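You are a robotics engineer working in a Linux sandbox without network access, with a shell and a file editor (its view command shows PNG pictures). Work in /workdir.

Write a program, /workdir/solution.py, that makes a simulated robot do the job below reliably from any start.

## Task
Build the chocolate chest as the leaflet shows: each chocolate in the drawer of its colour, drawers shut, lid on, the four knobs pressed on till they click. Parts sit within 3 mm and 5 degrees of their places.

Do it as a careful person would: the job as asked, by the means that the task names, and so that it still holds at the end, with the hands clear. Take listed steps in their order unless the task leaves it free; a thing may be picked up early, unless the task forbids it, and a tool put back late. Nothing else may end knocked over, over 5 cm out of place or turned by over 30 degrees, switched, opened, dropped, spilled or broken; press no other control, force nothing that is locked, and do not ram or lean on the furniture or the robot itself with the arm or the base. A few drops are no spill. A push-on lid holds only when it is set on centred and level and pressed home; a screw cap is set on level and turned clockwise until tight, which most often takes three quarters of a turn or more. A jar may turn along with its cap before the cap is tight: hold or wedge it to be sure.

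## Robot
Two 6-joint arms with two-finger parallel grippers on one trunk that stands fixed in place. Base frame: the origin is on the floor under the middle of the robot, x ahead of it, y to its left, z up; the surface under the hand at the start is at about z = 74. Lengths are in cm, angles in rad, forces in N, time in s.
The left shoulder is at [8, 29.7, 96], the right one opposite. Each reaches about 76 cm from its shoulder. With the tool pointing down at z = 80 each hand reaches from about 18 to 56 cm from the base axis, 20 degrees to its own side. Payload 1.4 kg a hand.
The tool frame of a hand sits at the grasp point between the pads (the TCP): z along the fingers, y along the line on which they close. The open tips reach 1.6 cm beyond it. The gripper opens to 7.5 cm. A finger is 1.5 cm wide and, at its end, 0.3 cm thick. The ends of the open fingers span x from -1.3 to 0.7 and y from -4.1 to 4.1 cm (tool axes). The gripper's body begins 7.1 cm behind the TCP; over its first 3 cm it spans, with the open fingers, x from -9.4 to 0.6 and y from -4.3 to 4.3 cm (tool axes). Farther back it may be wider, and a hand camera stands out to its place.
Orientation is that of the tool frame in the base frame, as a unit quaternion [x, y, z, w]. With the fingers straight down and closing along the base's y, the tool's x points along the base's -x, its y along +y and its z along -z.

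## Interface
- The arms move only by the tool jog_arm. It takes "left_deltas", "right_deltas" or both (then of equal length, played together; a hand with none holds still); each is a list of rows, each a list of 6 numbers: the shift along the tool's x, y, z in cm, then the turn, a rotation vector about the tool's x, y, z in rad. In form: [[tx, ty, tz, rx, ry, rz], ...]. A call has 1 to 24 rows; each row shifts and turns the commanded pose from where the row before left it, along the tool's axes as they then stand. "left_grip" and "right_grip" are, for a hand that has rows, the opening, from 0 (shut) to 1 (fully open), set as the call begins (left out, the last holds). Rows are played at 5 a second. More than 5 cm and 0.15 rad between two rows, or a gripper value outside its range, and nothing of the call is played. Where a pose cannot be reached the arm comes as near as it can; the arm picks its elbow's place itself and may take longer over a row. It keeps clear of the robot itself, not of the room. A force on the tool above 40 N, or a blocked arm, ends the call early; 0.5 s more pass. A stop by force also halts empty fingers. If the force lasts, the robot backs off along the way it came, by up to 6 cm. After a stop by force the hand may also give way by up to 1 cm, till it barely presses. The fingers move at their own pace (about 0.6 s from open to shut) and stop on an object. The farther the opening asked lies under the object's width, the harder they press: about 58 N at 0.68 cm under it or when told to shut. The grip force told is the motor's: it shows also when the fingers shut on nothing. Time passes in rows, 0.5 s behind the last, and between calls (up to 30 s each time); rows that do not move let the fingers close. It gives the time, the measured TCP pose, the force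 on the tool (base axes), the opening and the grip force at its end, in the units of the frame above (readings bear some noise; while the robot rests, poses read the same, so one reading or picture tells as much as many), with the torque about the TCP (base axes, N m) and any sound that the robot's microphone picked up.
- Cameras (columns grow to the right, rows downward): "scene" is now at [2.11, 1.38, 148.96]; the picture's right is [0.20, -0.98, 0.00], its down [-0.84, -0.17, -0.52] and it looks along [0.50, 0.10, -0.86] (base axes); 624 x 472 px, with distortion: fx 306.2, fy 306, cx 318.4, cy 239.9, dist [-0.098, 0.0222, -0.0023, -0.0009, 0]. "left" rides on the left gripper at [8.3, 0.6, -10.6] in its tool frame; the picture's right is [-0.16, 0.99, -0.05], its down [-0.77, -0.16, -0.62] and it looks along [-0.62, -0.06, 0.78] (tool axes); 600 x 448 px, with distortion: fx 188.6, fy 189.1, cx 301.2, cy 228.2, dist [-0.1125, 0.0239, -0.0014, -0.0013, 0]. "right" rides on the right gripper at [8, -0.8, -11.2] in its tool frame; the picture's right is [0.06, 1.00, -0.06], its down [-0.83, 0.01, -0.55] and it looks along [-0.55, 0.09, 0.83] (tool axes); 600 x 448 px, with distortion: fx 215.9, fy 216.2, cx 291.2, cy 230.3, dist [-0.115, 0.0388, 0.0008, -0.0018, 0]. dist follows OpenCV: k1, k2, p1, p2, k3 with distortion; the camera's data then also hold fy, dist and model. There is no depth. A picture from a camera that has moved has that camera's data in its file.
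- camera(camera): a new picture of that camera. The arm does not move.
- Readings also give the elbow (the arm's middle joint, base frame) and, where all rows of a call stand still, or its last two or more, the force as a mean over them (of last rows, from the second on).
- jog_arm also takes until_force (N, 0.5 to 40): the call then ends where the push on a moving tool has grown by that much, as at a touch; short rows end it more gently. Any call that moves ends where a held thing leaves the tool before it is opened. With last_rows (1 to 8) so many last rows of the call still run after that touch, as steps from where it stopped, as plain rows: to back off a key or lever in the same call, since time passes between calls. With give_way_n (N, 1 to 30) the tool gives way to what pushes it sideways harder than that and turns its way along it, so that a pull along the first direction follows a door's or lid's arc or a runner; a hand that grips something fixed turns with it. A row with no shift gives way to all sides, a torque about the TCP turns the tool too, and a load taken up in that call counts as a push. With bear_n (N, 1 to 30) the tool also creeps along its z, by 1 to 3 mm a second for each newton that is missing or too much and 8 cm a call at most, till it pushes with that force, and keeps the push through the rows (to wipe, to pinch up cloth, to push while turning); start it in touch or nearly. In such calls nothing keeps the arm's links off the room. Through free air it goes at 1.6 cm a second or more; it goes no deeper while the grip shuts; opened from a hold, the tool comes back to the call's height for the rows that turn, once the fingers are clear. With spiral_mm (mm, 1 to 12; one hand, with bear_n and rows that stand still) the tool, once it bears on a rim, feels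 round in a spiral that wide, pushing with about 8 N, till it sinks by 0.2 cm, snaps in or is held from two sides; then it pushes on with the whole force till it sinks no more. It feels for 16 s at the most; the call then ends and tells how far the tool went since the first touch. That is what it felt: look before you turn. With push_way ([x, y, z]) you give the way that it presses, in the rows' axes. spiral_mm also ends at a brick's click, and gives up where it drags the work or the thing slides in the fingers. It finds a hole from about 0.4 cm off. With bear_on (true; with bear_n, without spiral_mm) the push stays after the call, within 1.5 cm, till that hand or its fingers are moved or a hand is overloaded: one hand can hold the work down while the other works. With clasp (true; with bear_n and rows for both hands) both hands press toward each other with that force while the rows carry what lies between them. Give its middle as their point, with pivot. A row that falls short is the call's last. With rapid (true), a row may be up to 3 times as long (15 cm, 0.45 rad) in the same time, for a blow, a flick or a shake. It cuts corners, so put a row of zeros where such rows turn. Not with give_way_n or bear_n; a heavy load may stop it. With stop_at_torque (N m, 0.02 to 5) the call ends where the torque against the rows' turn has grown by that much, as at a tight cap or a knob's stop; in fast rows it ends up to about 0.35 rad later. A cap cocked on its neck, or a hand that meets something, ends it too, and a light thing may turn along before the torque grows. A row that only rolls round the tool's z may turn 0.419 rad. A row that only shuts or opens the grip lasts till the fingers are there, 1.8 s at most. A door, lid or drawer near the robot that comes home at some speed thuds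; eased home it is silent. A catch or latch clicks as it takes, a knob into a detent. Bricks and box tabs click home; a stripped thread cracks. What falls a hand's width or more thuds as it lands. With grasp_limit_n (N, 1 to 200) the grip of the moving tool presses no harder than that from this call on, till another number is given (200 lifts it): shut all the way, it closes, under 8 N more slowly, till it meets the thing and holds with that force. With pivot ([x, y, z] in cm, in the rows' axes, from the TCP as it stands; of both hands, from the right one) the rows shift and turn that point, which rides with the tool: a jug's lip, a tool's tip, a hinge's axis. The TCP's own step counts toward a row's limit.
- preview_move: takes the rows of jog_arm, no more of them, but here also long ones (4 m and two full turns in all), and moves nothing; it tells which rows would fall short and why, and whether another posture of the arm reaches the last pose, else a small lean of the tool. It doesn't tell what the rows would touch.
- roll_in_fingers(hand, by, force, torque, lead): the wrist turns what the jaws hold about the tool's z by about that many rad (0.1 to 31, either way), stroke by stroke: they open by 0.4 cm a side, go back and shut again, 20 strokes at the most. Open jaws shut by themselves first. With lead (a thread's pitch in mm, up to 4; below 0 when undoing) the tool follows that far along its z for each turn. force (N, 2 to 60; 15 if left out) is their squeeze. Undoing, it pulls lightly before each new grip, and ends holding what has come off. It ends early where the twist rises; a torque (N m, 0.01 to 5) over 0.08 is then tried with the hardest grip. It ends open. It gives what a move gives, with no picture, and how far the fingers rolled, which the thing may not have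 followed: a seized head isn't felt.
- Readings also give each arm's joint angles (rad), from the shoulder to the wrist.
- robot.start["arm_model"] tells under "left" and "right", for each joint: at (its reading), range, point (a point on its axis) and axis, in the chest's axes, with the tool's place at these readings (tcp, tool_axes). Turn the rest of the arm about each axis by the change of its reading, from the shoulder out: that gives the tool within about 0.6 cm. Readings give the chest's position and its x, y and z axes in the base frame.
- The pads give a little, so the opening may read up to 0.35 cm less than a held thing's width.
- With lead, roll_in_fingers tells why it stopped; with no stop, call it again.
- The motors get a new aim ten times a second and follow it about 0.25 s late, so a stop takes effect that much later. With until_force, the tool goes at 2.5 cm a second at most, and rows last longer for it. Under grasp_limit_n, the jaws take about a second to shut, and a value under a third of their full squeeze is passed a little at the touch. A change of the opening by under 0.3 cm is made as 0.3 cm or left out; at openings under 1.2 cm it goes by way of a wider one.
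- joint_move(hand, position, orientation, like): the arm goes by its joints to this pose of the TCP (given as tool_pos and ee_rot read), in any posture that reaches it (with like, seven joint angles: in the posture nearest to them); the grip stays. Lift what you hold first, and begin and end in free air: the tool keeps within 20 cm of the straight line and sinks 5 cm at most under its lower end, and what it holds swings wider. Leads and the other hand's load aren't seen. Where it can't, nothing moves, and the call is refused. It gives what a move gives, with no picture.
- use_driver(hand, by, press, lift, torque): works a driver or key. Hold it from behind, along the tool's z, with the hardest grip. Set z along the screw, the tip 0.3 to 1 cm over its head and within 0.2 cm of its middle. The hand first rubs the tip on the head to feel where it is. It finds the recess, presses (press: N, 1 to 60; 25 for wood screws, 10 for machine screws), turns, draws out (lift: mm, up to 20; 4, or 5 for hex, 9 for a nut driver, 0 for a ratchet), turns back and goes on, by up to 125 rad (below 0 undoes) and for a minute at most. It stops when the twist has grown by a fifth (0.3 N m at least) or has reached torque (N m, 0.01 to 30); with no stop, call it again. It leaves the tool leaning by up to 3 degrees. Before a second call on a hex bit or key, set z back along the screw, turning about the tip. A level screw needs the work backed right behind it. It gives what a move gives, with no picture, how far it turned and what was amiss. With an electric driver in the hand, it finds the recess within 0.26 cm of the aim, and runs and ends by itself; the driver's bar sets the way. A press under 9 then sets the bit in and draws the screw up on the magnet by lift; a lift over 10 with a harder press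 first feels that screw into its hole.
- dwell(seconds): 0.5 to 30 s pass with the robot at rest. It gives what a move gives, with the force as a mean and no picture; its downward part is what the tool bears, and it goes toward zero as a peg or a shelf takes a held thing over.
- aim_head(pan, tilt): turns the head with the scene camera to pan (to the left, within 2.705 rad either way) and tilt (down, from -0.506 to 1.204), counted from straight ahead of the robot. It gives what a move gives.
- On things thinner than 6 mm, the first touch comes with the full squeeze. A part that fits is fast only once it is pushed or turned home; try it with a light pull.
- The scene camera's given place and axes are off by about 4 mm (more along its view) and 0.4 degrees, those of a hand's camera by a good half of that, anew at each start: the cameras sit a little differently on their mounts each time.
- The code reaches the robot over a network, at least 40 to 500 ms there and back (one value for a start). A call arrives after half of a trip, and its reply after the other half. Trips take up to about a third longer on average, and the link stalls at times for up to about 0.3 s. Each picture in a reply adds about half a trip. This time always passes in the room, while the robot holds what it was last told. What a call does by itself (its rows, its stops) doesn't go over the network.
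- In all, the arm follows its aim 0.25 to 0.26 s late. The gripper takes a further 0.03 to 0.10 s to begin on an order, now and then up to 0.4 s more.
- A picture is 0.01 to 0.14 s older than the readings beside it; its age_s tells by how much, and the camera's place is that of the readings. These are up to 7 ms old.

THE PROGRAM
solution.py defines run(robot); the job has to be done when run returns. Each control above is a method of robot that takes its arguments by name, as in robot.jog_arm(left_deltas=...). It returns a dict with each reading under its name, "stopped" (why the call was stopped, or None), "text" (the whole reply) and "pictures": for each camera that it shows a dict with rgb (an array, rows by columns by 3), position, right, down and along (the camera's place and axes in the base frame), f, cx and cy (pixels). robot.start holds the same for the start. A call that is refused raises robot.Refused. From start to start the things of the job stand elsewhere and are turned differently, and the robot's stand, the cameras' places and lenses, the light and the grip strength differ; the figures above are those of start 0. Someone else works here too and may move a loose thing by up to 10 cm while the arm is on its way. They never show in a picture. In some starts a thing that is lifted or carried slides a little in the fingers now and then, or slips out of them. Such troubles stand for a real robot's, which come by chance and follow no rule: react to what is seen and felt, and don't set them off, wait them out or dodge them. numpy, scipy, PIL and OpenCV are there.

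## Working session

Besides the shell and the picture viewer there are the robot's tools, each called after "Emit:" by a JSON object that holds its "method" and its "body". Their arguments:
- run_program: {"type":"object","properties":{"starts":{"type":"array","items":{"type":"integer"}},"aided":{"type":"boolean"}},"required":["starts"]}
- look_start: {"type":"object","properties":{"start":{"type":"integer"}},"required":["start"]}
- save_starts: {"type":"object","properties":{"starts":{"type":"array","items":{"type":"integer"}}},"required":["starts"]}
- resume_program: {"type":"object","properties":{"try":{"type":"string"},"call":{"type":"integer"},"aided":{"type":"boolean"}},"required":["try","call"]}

Start 0 reads:
clock: 0.0
left_tool_pos: [28.86, 26.33, 97.09]
left_ee_rot: [0.001, 1.0, -0.003, -0.01]
left_ft_force: [-0.2, -0.4, 0.6]
left_ft_torque: [0.0, -0.01, 0.02]
left_finger_gap: 7.5
left_grasp_force: 0.0
left_joint angles: [0.129, 0.03, 0.0, 1.834, 1.295, 1.562, 0.127]
left_elbow: [8.71, 29.59, 122.39]
right_tool_pos: [27.05, -2.99, 97.25]
right_ee_rot: [-0.003, 1.0, -0.001, 0.001]
right_ft_force: [0.4, 0.1, 0.0]
right_ft_torque: [0.02, -0.03, -0.01]
right_finger_gap: 7.5
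right_grasp_force: 0.0
right_joint angles: [0.815, 0.386, 0.0, 1.395, 1.363, 1.573, 0.81]
right_elbow: [14.19, -21.32, 120.49]
chest position: [0.0, -0.0, 96.0]
chest axes: [[1.0, 0.0002, 0.0], [-0.0002, 1.0, 0.0], [0.0, 0.0, 1.0]]
head pan, tilt: [0.204, 1.03]
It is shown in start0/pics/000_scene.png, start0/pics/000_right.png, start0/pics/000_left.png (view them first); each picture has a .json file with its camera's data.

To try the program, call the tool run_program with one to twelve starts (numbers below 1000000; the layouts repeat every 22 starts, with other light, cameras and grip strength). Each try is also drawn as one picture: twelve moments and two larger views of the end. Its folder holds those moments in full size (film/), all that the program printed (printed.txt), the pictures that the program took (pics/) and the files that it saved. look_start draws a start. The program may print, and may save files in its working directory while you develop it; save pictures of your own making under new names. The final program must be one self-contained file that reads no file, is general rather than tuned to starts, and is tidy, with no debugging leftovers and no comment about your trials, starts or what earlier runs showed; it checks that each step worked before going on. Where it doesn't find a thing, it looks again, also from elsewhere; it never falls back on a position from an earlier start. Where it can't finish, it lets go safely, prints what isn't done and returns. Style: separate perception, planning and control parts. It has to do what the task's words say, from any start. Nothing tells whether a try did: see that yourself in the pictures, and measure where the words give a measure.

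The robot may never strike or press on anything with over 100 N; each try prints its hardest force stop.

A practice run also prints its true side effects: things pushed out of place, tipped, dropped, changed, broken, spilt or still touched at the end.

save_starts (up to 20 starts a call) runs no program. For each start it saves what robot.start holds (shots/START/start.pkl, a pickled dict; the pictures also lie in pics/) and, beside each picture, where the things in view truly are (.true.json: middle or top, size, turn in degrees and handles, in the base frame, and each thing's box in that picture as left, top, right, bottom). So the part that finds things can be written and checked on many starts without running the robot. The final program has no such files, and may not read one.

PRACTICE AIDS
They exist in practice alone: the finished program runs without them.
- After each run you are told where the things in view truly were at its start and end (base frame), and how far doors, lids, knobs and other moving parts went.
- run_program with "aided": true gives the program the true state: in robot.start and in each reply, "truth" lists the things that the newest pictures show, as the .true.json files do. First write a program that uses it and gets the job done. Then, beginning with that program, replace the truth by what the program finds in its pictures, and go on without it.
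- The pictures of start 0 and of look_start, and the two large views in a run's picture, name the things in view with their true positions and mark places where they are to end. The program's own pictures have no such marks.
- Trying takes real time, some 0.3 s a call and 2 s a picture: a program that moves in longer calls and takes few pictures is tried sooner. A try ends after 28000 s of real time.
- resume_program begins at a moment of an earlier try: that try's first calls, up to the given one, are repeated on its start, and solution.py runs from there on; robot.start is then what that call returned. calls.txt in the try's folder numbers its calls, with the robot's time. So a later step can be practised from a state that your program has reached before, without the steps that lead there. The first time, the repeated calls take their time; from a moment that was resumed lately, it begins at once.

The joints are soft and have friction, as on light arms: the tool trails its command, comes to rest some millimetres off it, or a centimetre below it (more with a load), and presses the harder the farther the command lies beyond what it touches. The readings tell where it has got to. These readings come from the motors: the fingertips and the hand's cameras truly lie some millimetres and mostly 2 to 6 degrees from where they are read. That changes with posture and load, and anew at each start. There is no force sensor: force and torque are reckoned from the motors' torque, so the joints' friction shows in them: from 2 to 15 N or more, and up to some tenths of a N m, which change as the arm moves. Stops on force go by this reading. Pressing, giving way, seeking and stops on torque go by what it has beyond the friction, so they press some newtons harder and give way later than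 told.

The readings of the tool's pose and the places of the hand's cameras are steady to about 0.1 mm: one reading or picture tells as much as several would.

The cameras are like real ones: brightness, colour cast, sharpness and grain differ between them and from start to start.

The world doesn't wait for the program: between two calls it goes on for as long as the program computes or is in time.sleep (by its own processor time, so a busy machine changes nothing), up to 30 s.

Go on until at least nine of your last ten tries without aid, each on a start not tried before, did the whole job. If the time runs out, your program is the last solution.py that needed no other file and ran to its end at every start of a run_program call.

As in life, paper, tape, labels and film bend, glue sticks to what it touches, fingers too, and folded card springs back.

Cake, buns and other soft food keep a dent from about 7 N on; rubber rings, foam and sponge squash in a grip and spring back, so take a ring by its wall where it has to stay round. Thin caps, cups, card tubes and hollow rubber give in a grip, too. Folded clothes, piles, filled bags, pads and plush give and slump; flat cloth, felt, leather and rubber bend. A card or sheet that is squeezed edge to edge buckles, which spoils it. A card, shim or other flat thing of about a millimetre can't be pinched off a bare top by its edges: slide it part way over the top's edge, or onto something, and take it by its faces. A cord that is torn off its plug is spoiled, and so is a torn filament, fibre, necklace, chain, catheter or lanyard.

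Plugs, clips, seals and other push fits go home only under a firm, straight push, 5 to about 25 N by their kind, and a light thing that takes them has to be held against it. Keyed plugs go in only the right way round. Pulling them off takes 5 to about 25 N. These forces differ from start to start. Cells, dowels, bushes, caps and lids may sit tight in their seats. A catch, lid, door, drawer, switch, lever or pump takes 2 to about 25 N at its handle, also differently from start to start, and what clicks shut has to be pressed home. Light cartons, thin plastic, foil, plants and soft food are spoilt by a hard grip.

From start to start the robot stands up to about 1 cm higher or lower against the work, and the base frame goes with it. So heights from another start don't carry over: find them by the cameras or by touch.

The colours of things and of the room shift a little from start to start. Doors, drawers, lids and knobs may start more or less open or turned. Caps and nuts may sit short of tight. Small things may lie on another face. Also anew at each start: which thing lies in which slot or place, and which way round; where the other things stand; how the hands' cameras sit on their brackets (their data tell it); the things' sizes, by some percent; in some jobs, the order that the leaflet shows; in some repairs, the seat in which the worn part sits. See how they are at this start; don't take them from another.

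```bash
cd /workdir; ls -laR . | head -50; cat start0/pics/*.json; nproc; free -g; python3 -c "import cv2, scipy, numpy; print(cv2.__version__, scipy.__version__, numpy.__version__)"
```

```text
.:
total 16
drwxr-xr-x  4 agent agent 4096 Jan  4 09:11 .
drwxr-xr-x 22 root  root  4096 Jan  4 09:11 ..
drwxr-xr-x  2 agent agent 4096 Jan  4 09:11 pics
drwxr-xr-x  3 agent agent 4096 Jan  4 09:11 start0

./pics:
total 8
drwxr-xr-x 2 agent agent 4096 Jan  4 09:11 .
drwxr-xr-x 4 agent agent 4096 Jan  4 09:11 ..

./start0:
total 12
drwxr-xr-x 3 agent agent 4096 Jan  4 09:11 .
drwxr-xr-x 4 agent agent 4096 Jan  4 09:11 ..
drwxr-xr-x 2 agent agent 4096 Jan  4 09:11 pics

./start0/pics:
total 1072
drwxr-xr-x 2 agent agent   4096 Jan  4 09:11 .
drwxr-xr-x 3 agent agent   4096 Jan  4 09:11 ..
-rw-r--r-- 1 agent agent    274 Jan  1  1970 000_left.json
-rw-r--r-- 1 agent agent 395669 Jan  1  1970 000_left.png
-rw-r--r-- 1 agent agent    272 Jan  1  1970 000_right.json
-rw-r--r-- 1 agent agent 307461 Jan  1  1970 000_right.png
-rw-r--r-- 1 agent agent    272 Jan  1  1970 000_scene.json
-rw-r--r-- 1 agent agent 368221 Jan  1  1970 000_scene.png
{"position": [20.79, 26.97, 107.8], "right": [0.164, 0.9857, 0.0373], "down": [0.7828, -0.1531, 0.603], "along": [0.6001, -0.0696, -0.7968], "f": 188.6, "cx": 301.2, "cy": 228.2, "fy": 189.1, "dist": [-0.1125, 0.0239, -0.0014, -0.0013, 0], "model": "radial", "age_s": 0.104}{"position": [19.13, -3.98, 108.4], "right": [-0.0678, 0.9958, 0.0628], "down": [0.8331, 0.0219, 0.5527], "along": [0.5489, 0.0898, -0.831], "f": 215.9, "cx": 291.2, "cy": 230.3, "fy": 216.2, "dist": [-0.115, 0.0388, 0.0008, -0.0018, 0], "model": "radial", "age_s": 0.104}{"position": [2.11, 1.38, 148.96], "right": [0.2022, -0.9793, 0.0], "down": [-0.8394, -0.1733, -0.5151], "along":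 [0.5044, 0.1041, -0.8571], "f": 306.2, "cx": 318.4, "cy": 239.9, "fy": 306.0, "dist": [-0.098, 0.0222, -0.0023, -0.0009, 0], "model": "radial", "age_s": 0.09}2
               total        used        free      shared  buff/cache   available
Mem:               3           0           3           0           0           3
Swap:              0           0           0
4.12.0 1.16.1 2.3.5
```

View /workdir/start0/pics/000_scene.png

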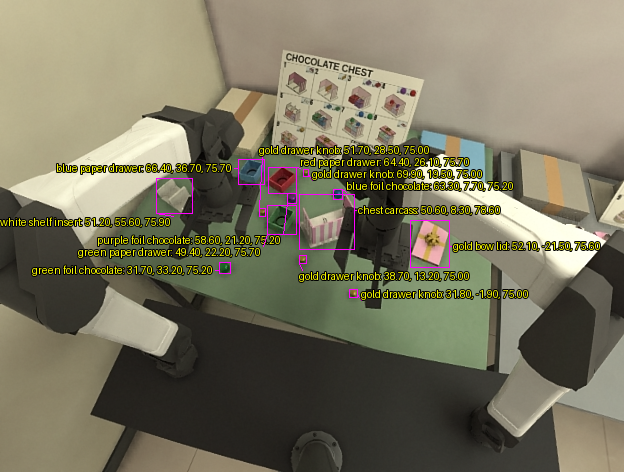

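View /workdir/start0/pics/000_right.png

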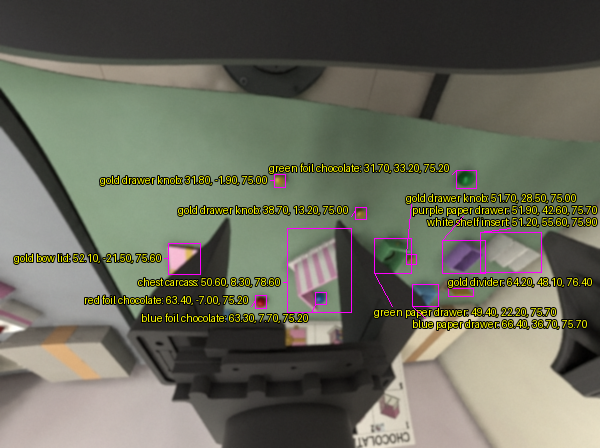

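View /workdir/start0/pics/000_left.png

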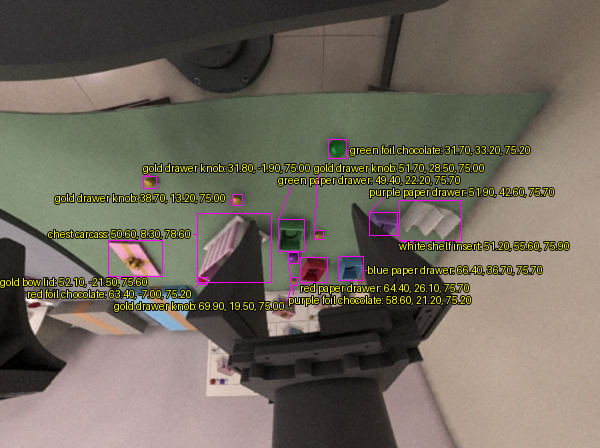

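Emit:
{"method": "save_starts", "body": {"starts": [0,1,2,3,4,5,6,7,8,9,10,11]}}

```text
shots/0: start.pkl, pics/000_scene.true.json, pics/000_right.true.json, pics/000_left.true.json
shots/1: start.pkl, pics/000_scene.true.json, pics/000_right.true.json, pics/000_left.true.json
shots/2: start.pkl, pics/000_scene.true.json, pics/000_right.true.json, pics/000_left.true.json
shots/3: start.pkl, pics/000_scene.true.json, pics/000_right.true.json, pics/000_left.true.json
shots/4: start.pkl, pics/000_scene.true.json, pics/000_right.true.json, pics/000_left.true.json
shots/5: start.pkl, pics/000_scene.true.json, pics/000_right.true.json, pics/000_left.true.json
shots/6: start.pkl, pics/000_scene.true.json, pics/000_right.true.json, pics/000_left.true.json
shots/7: start.pkl, pics/000_scene.true.json, pics/000_right.true.json, pics/000_left.true.json
shots/8: start.pkl, pics/000_scene.true.json, pics/000_right.true.json, pics/000_left.true.json
shots/9: start.pkl, pics/000_scene.true.json, pics/000_right.true.json, pics/000_left.true.json
shots/10: start.pkl, pics/000_scene.true.json, pics/000_right.true.json, pics/000_left.true.json
shots/11: start.pkl, pics/000_scene.true.json, pics/000_right.true.json, pics/000_left.true.json
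```

Emit:
{"method": "look_start", "body": {"start": 0}}

```text
clock: 0.0
left_tool_pos: [28.86, 26.33, 97.09]
left_ee_rot: [0.001, 1.0, -0.003, -0.01]
left_ft_force: [-0.2, -0.4, 0.6]
left_ft_torque: [0.0, -0.01, 0.02]
left_finger_gap: 7.5
left_grasp_force: 0.0
left_joint angles: [0.129, 0.03, 0.0, 1.834, 1.295, 1.562, 0.127]
left_elbow: [8.71, 29.59, 122.39]
right_tool_pos: [27.05, -2.99, 97.25]
right_ee_rot: [-0.003, 1.0, -0.001, 0.001]
right_ft_force: [0.4, 0.1, 0.0]
right_ft_torque: [0.02, -0.03, -0.01]
right_finger_gap: 7.5
right_grasp_force: 0.0
right_joint angles: [0.815, 0.386, 0.0, 1.395, 1.363, 1.573, 0.81]
right_elbow: [14.19, -21.32, 120.49]
chest position: [0.0, -0.0, 96.0]
chest axes: [[1.0, 0.0002, 0.0], [-0.0002, 1.0, 0.0], [0.0, 0.0, 1.0]]
head pan, tilt: [0.204, 1.03]
pictures: runs/002_start0/pics/000_scene.png, runs/002_start0/pics/000_right.png, runs/002_start0/pics/000_left.png
```

```bash
cd /workdir; ls -R shots/0 runs; cat shots/0/pics/000_scene.true.json; echo; cat shots/0/pics/000_right.true.json; python3 -c "
import pickle,pprint
d=pickle.load(open('shots/0/start.pkl','rb'))
for k,v in d.items():
    if k=='pictures':
        for c,p in v.items(): print(c,{a:(b.shape if a=='rgb' else b) for a,b in p.items()})
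    else: print(k,':',v)
"
```

```text
runs:
002_start0

runs/002_start0:
pics

runs/002_start0/pics:
000_left.json
000_left.png
000_right.json
000_right.png
000_scene.json
000_scene.png

shots/0:
pics
start.pkl

shots/0/pics:
000_left.json
000_left.png
000_left.true.json
000_right.json
000_right.png
000_right.true.json
000_scene.json
000_scene.png
000_scene.true.json
{"time_s": 0.0, "things": [{"name": "chest carcass", "centre": [50.6, 8.3, 78.6], "size": [15.0, 9.2, 9.0], "yaw": 124.0, "tilt": 0, "foot_top_z": [74.0, 83.1], "box": [299, 194, 354, 249]}, {"name": "gold divider", "centre": [64.2, 48.1, 76.4], "size": [0.3, 6.5, 3.5], "yaw": -6.0, "tilt": 0, "foot_top_z": [74.7, 78.1]}, {"name": "white shelf insert", "centre": [51.2, 55.6, 75.9], "size": [12.1, 6.4, 3.8], "yaw": -113.0, "tilt": 0, "foot_top_z": [74.0, 77.8], "box": [156, 178, 192, 213]}, {"name": "gold bow lid", "centre": [52.1, -21.5, 75.6], "size": [13.7, 8.0, 3.2], "yaw": 166.0, "tilt": 0, "foot_top_z": [74.0, 77.2], "box": [410, 220, 449, 267]}, {"name": "red paper drawer", "centre": [64.4, 26.1, 75.7], "size": [5.3, 3.3, 7.3], "yaw": -115.0, "tilt": 90, "foot_top_z": [74.0, 77.3], "box": [268, 167, 296, 193]}, {"name": "red foil chocolate", "centre": [63.4, -7.0, 75.2], "size": [2.8, 2.8, 2.3], "yaw": -81.0, "tilt": 0, "foot_top_z": [74.0, 76.3]}, {"name": "purple paper drawer", "centre": [51.9, 42.6, 75.7], "size": [5.3, 3.3, 7.3], "yaw": 68.0, "tilt": 90, "foot_top_z": [74.0, 77.3]}, {"name": "purple foil chocolate", "centre": [58.6, 21.2, 75.2], "size": [2.8, 2.8, 2.3], "yaw": -68.0, "tilt": 0, "foot_top_z": [74.0, 76.3], "box": [287, 193, 296, 203]}, {"name": "green paper drawer", "centre": [49.4, 22.2, 75.7], "size": [5.3, 3.3, 7.3], "yaw": -105.0, "tilt": 90, "foot_top_z": [74.0, 77.3], "box":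 [267, 205, 296, 234]}, {"name": "green foil chocolate", "centre": [31.7, 33.2, 75.2], "size": [2.8, 2.8, 2.3], "yaw": 94.0, "tilt": 0, "foot_top_z": [74.0, 76.3], "box": [219, 262, 230, 273]}, {"name": "blue paper drawer", "centre": [66.4, 36.7, 75.7], "size": [5.3, 3.3, 7.3], "yaw": 83.0, "tilt": 90, "foot_top_z": [74.0, 77.3], "box": [238, 159, 264, 184]}, {"name": "blue foil chocolate", "centre": [63.3, 7.7, 75.2], "size": [2.8, 2.8, 2.3], "yaw": 151.0, "tilt": 0, "foot_top_z": [74.0, 76.3], "box": [333, 189, 342, 199]}, {"name": "gold drawer knob", "centre": [38.7, 13.2, 75.0], "size": [1.7, 1.7, 1.8], "yaw": 74.0, "tilt": 0, "foot_top_z": [74.0, 75.9], "box": [299, 255, 306, 263]}, {"name": "gold drawer knob", "centre": [69.9, 19.5, 75.0], "size": [1.7, 1.7, 1.8], "yaw": -83.0, "tilt": 0, "foot_top_z": [74.0, 75.9], "box": [303, 169, 308, 176]}, {"name": "gold drawer knob", "centre": [51.7, 28.5, 75.0], "size": [1.7, 1.7, 1.8], "yaw": -90.0, "tilt": 0, "foot_top_z": [74.0, 75.9], "box": [259, 208, 265, 216]}, {"name": "gold drawer knob", "centre": [31.8, -1.9, 75.0], "size": [1.7, 1.7, 1.8], "yaw": -34.0, "tilt": 0, "foot_top_z": [74.0, 75.9], "box": [349, 289, 357, 297]}]}
{"time_s": 0.0, "things": [{"name": "chest carcass", "centre": [50.6, 8.3, 78.6], "size": [15.0, 9.2, 9.0], "yaw": 124.0, "tilt": 0, "foot_top_z": [74.0, 83.1], "box": [287, 228, 351, 312]}, {"name": "gold divider", "centre": [64.2, 48.1, 76.4], "size": [0.3, 6.5, 3.5], "yaw": -6.0, "tilt": 0, "foot_top_z": [74.7, 78.1], "box": [448, 288, 473, 296]}, {"name": "white shelf insert", "centre": [51.2, 55.6, 75.9], "size": [12.1, 6.4, 3.8], "yaw": -113.0, "tilt": 0, "foot_top_z": [74.0, 77.8], "box": [480, 232, 541, 272]}, {"name": "gold bow lid", "centre": [52.1, -21.5, 75.6], "size": [13.7, 8.0, 3.2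], "yaw": 166.0, "tilt": 0, "foot_top_z": [74.0, 77.2], "box": [168, 243, 200, 274]}, {"name": "red paper drawer", "centre": [64.4, 26.1, 75.7], "size": [5.3, 3.3, 7.3], "yaw": -115.0, "tilt": 90, "foot_top_z": [74.0, 77.3]}, {"name": "red foil chocolate", "centre": [63.4, -7.0, 75.2], "size": [2.8, 2.8, 2.3], "yaw": -81.0, "tilt": 0, "foot_top_z": [74.0, 76.3], "box": [255, 295, 266, 308]}, {"name": "purple paper drawer", "centre": [51.9, 42.6, 75.7], "size": [5.3, 3.3, 7.3], "yaw": 68.0, "tilt": 90, "foot_top_z": [74.0, 77.3], "box": [442, 240, 485, 273]}, {"name": "purple foil chocolate", "centre": [58.6, 21.2, 75.2], "size": [2.8, 2.8, 2.3], "yaw": -68.0, "tilt": 0, "foot_top_z": [74.0, 76.3]}, {"name": "green paper drawer", "centre": [49.4, 22.2, 75.7], "size": [5.3, 3.3, 7.3], "yaw": -105.0, "tilt": 90, "foot_top_z": [74.0, 77.3], "box": [374, 238, 411, 273]}, {"name": "green foil chocolate", "centre": [31.7, 33.2, 75.2], "size": [2.8, 2.8, 2.3], "yaw": 94.0, "tilt": 0, "foot_top_z": [74.0, 76.3], "box": [456, 170, 476, 188]}, {"name": "blue paper drawer", "centre": [66.4, 36.7, 75.7], "size": [5.3, 3.3, 7.3], "yaw": 83.0, "tilt": 90, "foot_top_z": [74.0, 77.3], "box": [412, 284, 438, 306]}, {"name": "blue foil chocolate", "centre": [63.3, 7.7, 75.2], "size": [2.8, 2.8, 2.3], "yaw": 151.0, "tilt": 0, "foot_top_z": [74.0, 76.3], "box": [315, 292, 326, 304]}, {"name": "gold drawer knob", "centre": [38.7, 13.2, 75.0], "size": [1.7, 1.7, 1.8], "yaw": 74.0, "tilt": 0, "foot_top_z": [74.0, 75.9], "box": [355, 207, 366, 219]}, {"name": "gold drawer knob", "centre": [69.9, 19.5, 75.0], "size": [1.7, 1.7, 1.8], "yaw": -83.0, "tilt": 0, "foot_top_z": [74.0, 75.9]}, {"name": "gold drawer knob", "centre": [51.7, 28.5, 75.0], "size": [1.7, 1.7, 1.8], "yaw": -90.0, "tilt": 0, "foot_top_z":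 [74.0, 75.9], "box": [406, 254, 416, 264]}, {"name": "gold drawer knob", "centre": [31.8, -1.9, 75.0], "size": [1.7, 1.7, 1.8], "yaw": -34.0, "tilt": 0, "foot_top_z": [74.0, 75.9], "box": [274, 174, 285, 187]}]}stopped : None
text : clock: 0.0
left_tool_pos: [28.86, 26.33, 97.09]
left_ee_rot: [0.001, 1.0, -0.003, -0.01]
left_ft_force: [-0.2, -0.4, 0.6]
left_ft_torque: [0.0, -0.01, 0.02]
left_finger_gap: 7.5
left_grasp_force: 0.0
left_joint angles: [0.129, 0.03, 0.0, 1.834, 1.295, 1.562, 0.127]
left_elbow: [8.71, 29.59, 122.39]
right_tool_pos: [27.05, -2.99, 97.25]
right_ee_rot: [-0.003, 1.0, -0.001, 0.001]
right_ft_force: [0.4, 0.1, 0.0]
right_ft_torque: [0.02, -0.03, -0.01]
right_finger_gap: 7.5
right_grasp_force: 0.0
right_joint angles: [0.815, 0.386, 0.0, 1.395, 1.363, 1.573, 0.81]
right_elbow: [14.19, -21.32, 120.49]
chest position: [0.0, -0.0, 96.0]
chest axes: [[1.0, 0.0002, 0.0], [-0.0002, 1.0, 0.0], [0.0, 0.0, 1.0]]
head pan, tilt: [0.204, 1.03]
clock : 0.0
left_tool_pos : [28.86, 26.33, 97.09]
left_ee_rot : [0.001, 1.0, -0.003, -0.01]
left_ft_force : [-0.2, -0.4, 0.6]
left_ft_torque : [0.0, -0.01, 0.02]
left_finger_gap : 7.5
left_grasp_force : 0.0
left_joint angles : [0.129, 0.03, 0.0, 1.834, 1.295, 1.562, 0.127]
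left_elbow : [8.71, 29.59, 122.39]
right_tool_pos : [27.05, -2.99, 97.25]
right_ee_rot : [-0.003, 1.0, -0.001, 0.001]
right_ft_force : [0.4, 0.1, 0.0]
right_ft_torque : [0.02, -0.03, -0.01]
right_finger_gap : 7.5
right_grasp_force : 0.0
right_joint angles : [0.815, 0.386, 0.0, 1.395, 1.363, 1.573, 0.81]
right_elbow : [14.19, -21.32, 120.49]
chest position : [0.0, -0.0, 96.0]
chest axes : [[1.0, 0.0002, 0.0], [-0.0002, 1.0, 0.0], [0.0, 0.0, 1.0]]
head pan, tilt : [0.204, 1.03]
scene {'position': array([  2.11,   1.38, 148.96]), 'right': array([ 0.2022, -0.9793,  0.    ]), 'down': array([-0.8394, -0.1733, -0.5151]), 'along': array([ 0.5044,  0.1041, -0.8571]), 'f': 306.2, 'cx': 318.4, 'cy': 239.9, 'fy': 306.0, 'dist': array([-0.098 ,  0.0222, -0.0023, -0.0009,  0.    ]), 'model': 'radial', 'age_s': 0.09, 'rgb': (472, 624, 3)}
right {'position': array([ 19.13,  -3.98, 108.4 ]), 'right': array([-0.0678,  0.9958,  0.0628]), 'down': array([0.8331, 0.0219, 0.5527]), 'along': array([ 0.5489,  0.0898, -0.831 ]), 'f': 215.9, 'cx': 291.2, 'cy': 230.3, 'fy': 216.2, 'dist': array([-0.115 ,  0.0388,  0.0008, -0.0018,  0.    ]), 'model': 'radial', 'age_s': 0.104, 'rgb': (448, 600, 3)}
left {'position': array([ 20.79,  26.97, 107.8 ]), 'right': array([0.164 , 0.9857, 0.0373]), 'down': array([ 0.7828, -0.1531,  0.603 ]), 'along': array([ 0.6001, -0.0696, -0.7968]), 'f': 188.6, 'cx': 301.2, 'cy': 228.2, 'fy': 189.1, 'dist': array([-0.1125,  0.0239, -0.0014, -0.0013,  0.    ]), 'model': 'radial', 'age_s': 0.104, 'rgb': (448, 600, 3)}
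arm_model : {'left': {'at': [0.12863, 0.02932, 0.0, 1.83504, 1.29556, 1.56207, 0.12741], 'range': [[-2.58309, 3.01942], [-1.53589, 2.05949], [0.0, 0.0], [0.03491, 3.05433], [-1.53589, 1.53589], [0.03491, 3.10669], [-2.05949, 2.05949]], 'point': [[6.0, 30.0, -4.09], [7.98, 29.74, 0.0], [7.98, 29.74, 0.0], [8.75, 29.64, 26.39], [33.73, 26.41, 25.04], [37.51, 25.92, 17.57], [33.53, 26.41, 14.12]], 'axis': [[0.0, 0.0, -1.0], [0.1284, 0.9917, 0.0], [0.0, 0.0, 0.0], [0.1284, 0.9917, 0.0], [0.1284, 0.9917, 0.0], [0.9916, -0.1283, -0.0182], [0.0192, 0.0064, 0.9998]], 'slides': [False, False, False, False, False, False, False], 'tcp': [28.88, 26.33, 1.1], 'tool_axes': [[-0.9998, 0.0013, 0.0192], [0.0011, 1.0, -0.0064], [-0.0192, -0.0064, -0.9998]]}, 'right': {'at': [0.81542, 0.38502, 0.0, 1.39365, 1.36293, 1.57254, 0.80913], 'range': [[-2.58309, 3.01942], [-1.53589, 2.05949], [0.0, 0.0], [0.03491, 3.05433], [-1.53589, 1.53589], [0.03491, 3.10669], [-2.05949, 2.05949]], 'point': [[6.0, -30.0, -4.09], [7.37, -28.54, 0.0], [7.37, -28.54, 0.0], [14.17, -21.32, 24.47], [31.45, -2.97, 25.28], [34.16, -0.1, 17.88], [31.46, -2.98, 14.35]], 'axis': [[0.0, 0.0, 1.0], [-0.728, 0.6856, 0.0], [0.0, 0.0, 0.0], [-0.728, 0.6856, 0.0], [-0.728, 0.6856, 0.0], [-0.6856, -0.728, 0.0], [0.0012, -0.0011, -1.0]], 'slides': [False, False, False, False, False, False, False], 'tcp': [27.07, -3.02, 1.24], 'tool_axes': [[-1.0, -0.0063, -0.0012], [-0.0062, 1.0, -0.0011], [0.0012, -0.0011, -1.0]]}}
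```

```bash
cd /workdir; mkdir -p tools tmp; cat > tools/crop.py <<'E'
import sys,cv2
# crop.py in out x0 y0 x1 y1 scale
im=cv2.imread(sys.argv[1]); x0,y0,x1,y1=map(int,sys.argv[3:7]); s=float(sys.argv[7])
cv2.imwrite(sys.argv[2],cv2.resize(im[y0:y1,x0:x1],None,fx=s,fy=s,interpolation=cv2.INTER_CUBIC))
E
python3 tools/crop.py shots/0/pics/000_scene.png tmp/a.png 140 40 480 310 4
python3 -c "
import cv2,numpy as np
ims=[cv2.imread(f'shots/{i}/pics/000_scene.png') for i in range(12)]
cv2.imwrite('tmp/b.png',np.vstack([np.hstack(ims[i*3:i*3+3]) for i in range(2)]))
cv2.imwrite('tmp/c.png',np.vstack([np.hstack(ims[i*3:i*3+3]) for i in range(2,4)]))
"
```

```text
(no output)
```

View /workdir/tmp/a.png

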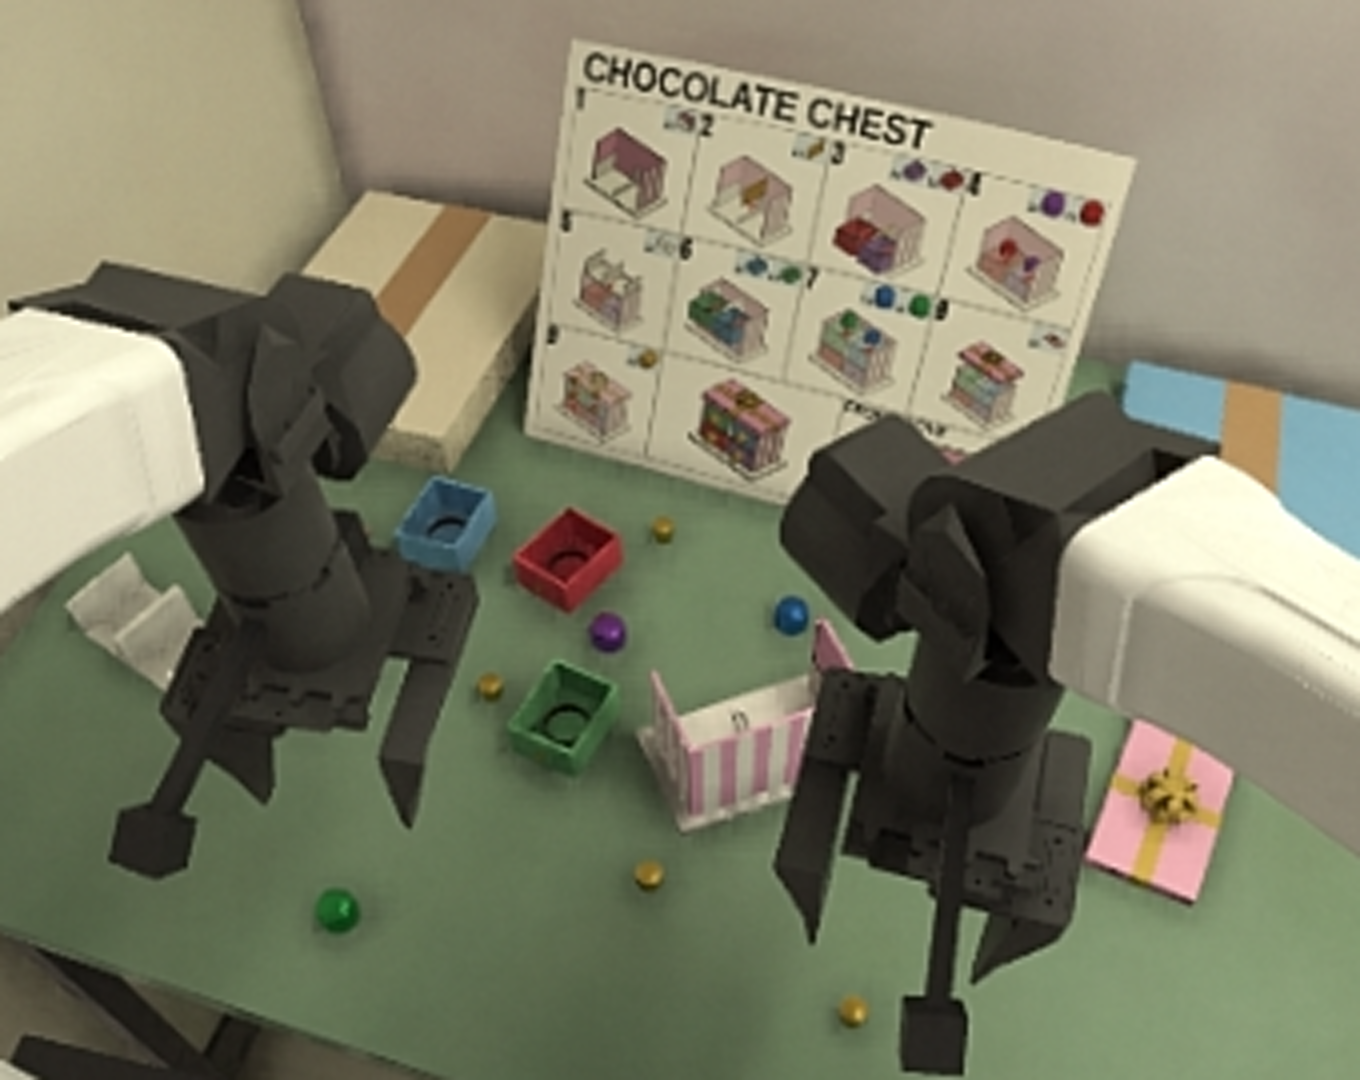

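View /workdir/tmp/b.png

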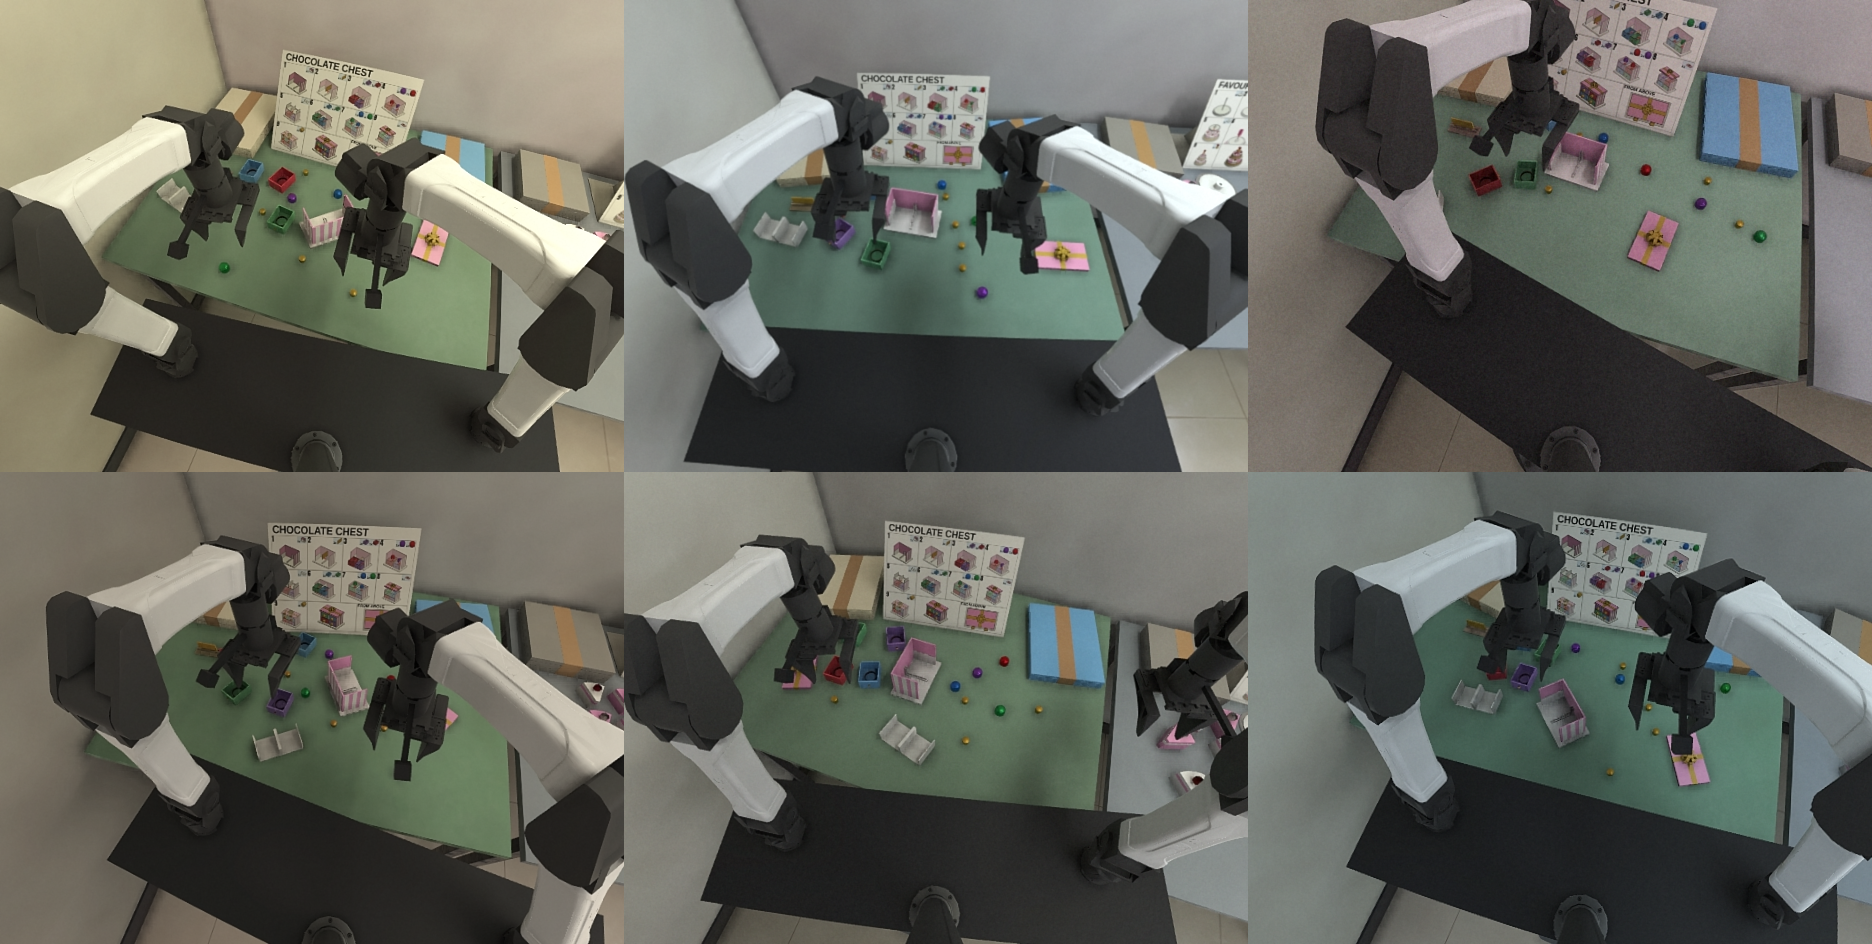

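View /workdir/tmp/c.png

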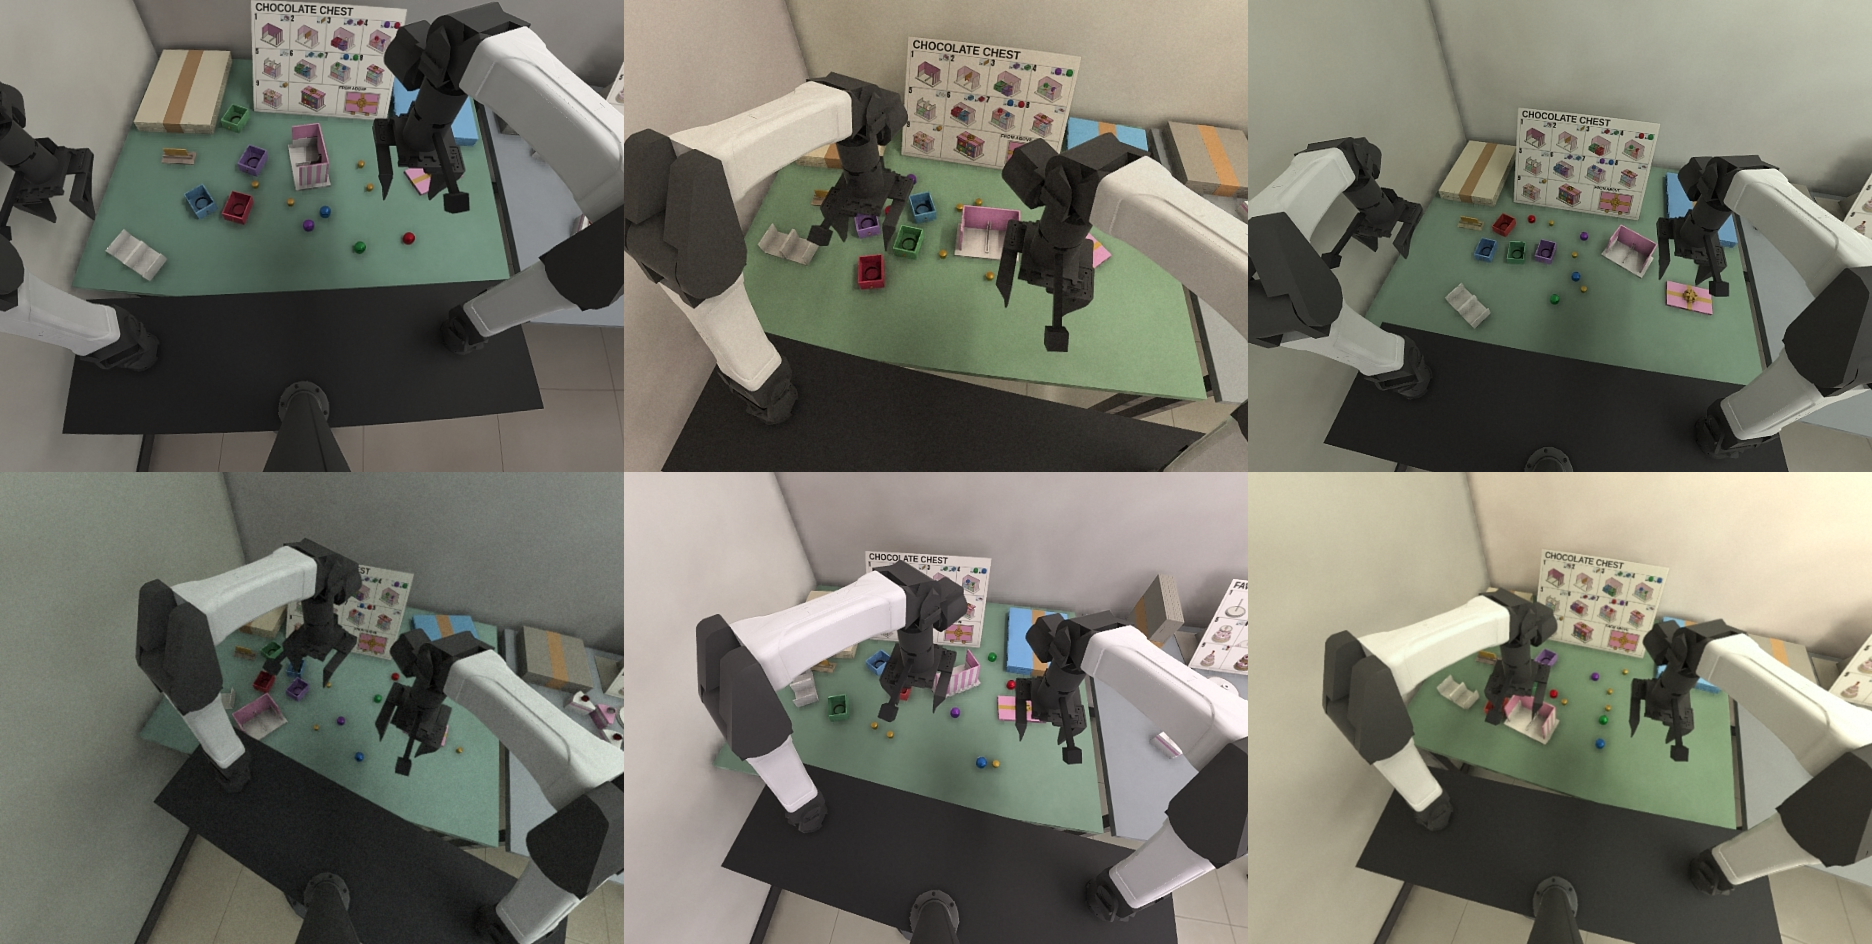

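Emit:
{"method": "save_starts", "body": {"starts": [12,13,14,15,16,17,18,19,20,21,22,23,24,25,44,45]}}

```text
shots/12: start.pkl, pics/000_scene.true.json, pics/000_right.true.json, pics/000_left.true.json
shots/13: start.pkl, pics/000_scene.true.json, pics/000_right.true.json, pics/000_left.true.json
shots/14: start.pkl, pics/000_scene.true.json, pics/000_right.true.json, pics/000_left.true.json
shots/15: start.pkl, pics/000_scene.true.json, pics/000_right.true.json, pics/000_left.true.json
shots/16: start.pkl, pics/000_scene.true.json, pics/000_right.true.json, pics/000_left.true.json
shots/17: start.pkl, pics/000_scene.true.json, pics/000_right.true.json, pics/000_left.true.json
shots/18: start.pkl, pics/000_scene.true.json, pics/000_right.true.json, pics/000_left.true.json
shots/19: start.pkl, pics/000_scene.true.json, pics/000_right.true.json, pics/000_left.true.json
shots/20: start.pkl, pics/000_scene.true.json, pics/000_right.true.json, pics/000_left.true.json
shots/21: start.pkl, pics/000_scene.true.json, pics/000_right.true.json, pics/000_left.true.json
shots/22: start.pkl, pics/000_scene.true.json, pics/000_right.true.json, pics/000_left.true.json
shots/23: start.pkl, pics/000_scene.true.json, pics/000_right.true.json, pics/000_left.true.json
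shots/24: start.pkl, pics/000_scene.true.json, pics/000_right.true.json, pics/000_left.true.json
shots/25: start.pkl, pics/000_scene.true.json, pics/000_right.true.json, pics/000_left.true.json
shots/44: start.pkl, pics/000_scene.true.json, pics/000_right.true.json, pics/000_left.true.json
shots/45: start.pkl, pics/000_scene.true.json, pics/000_right.true.json, pics/000_left.true.json
```

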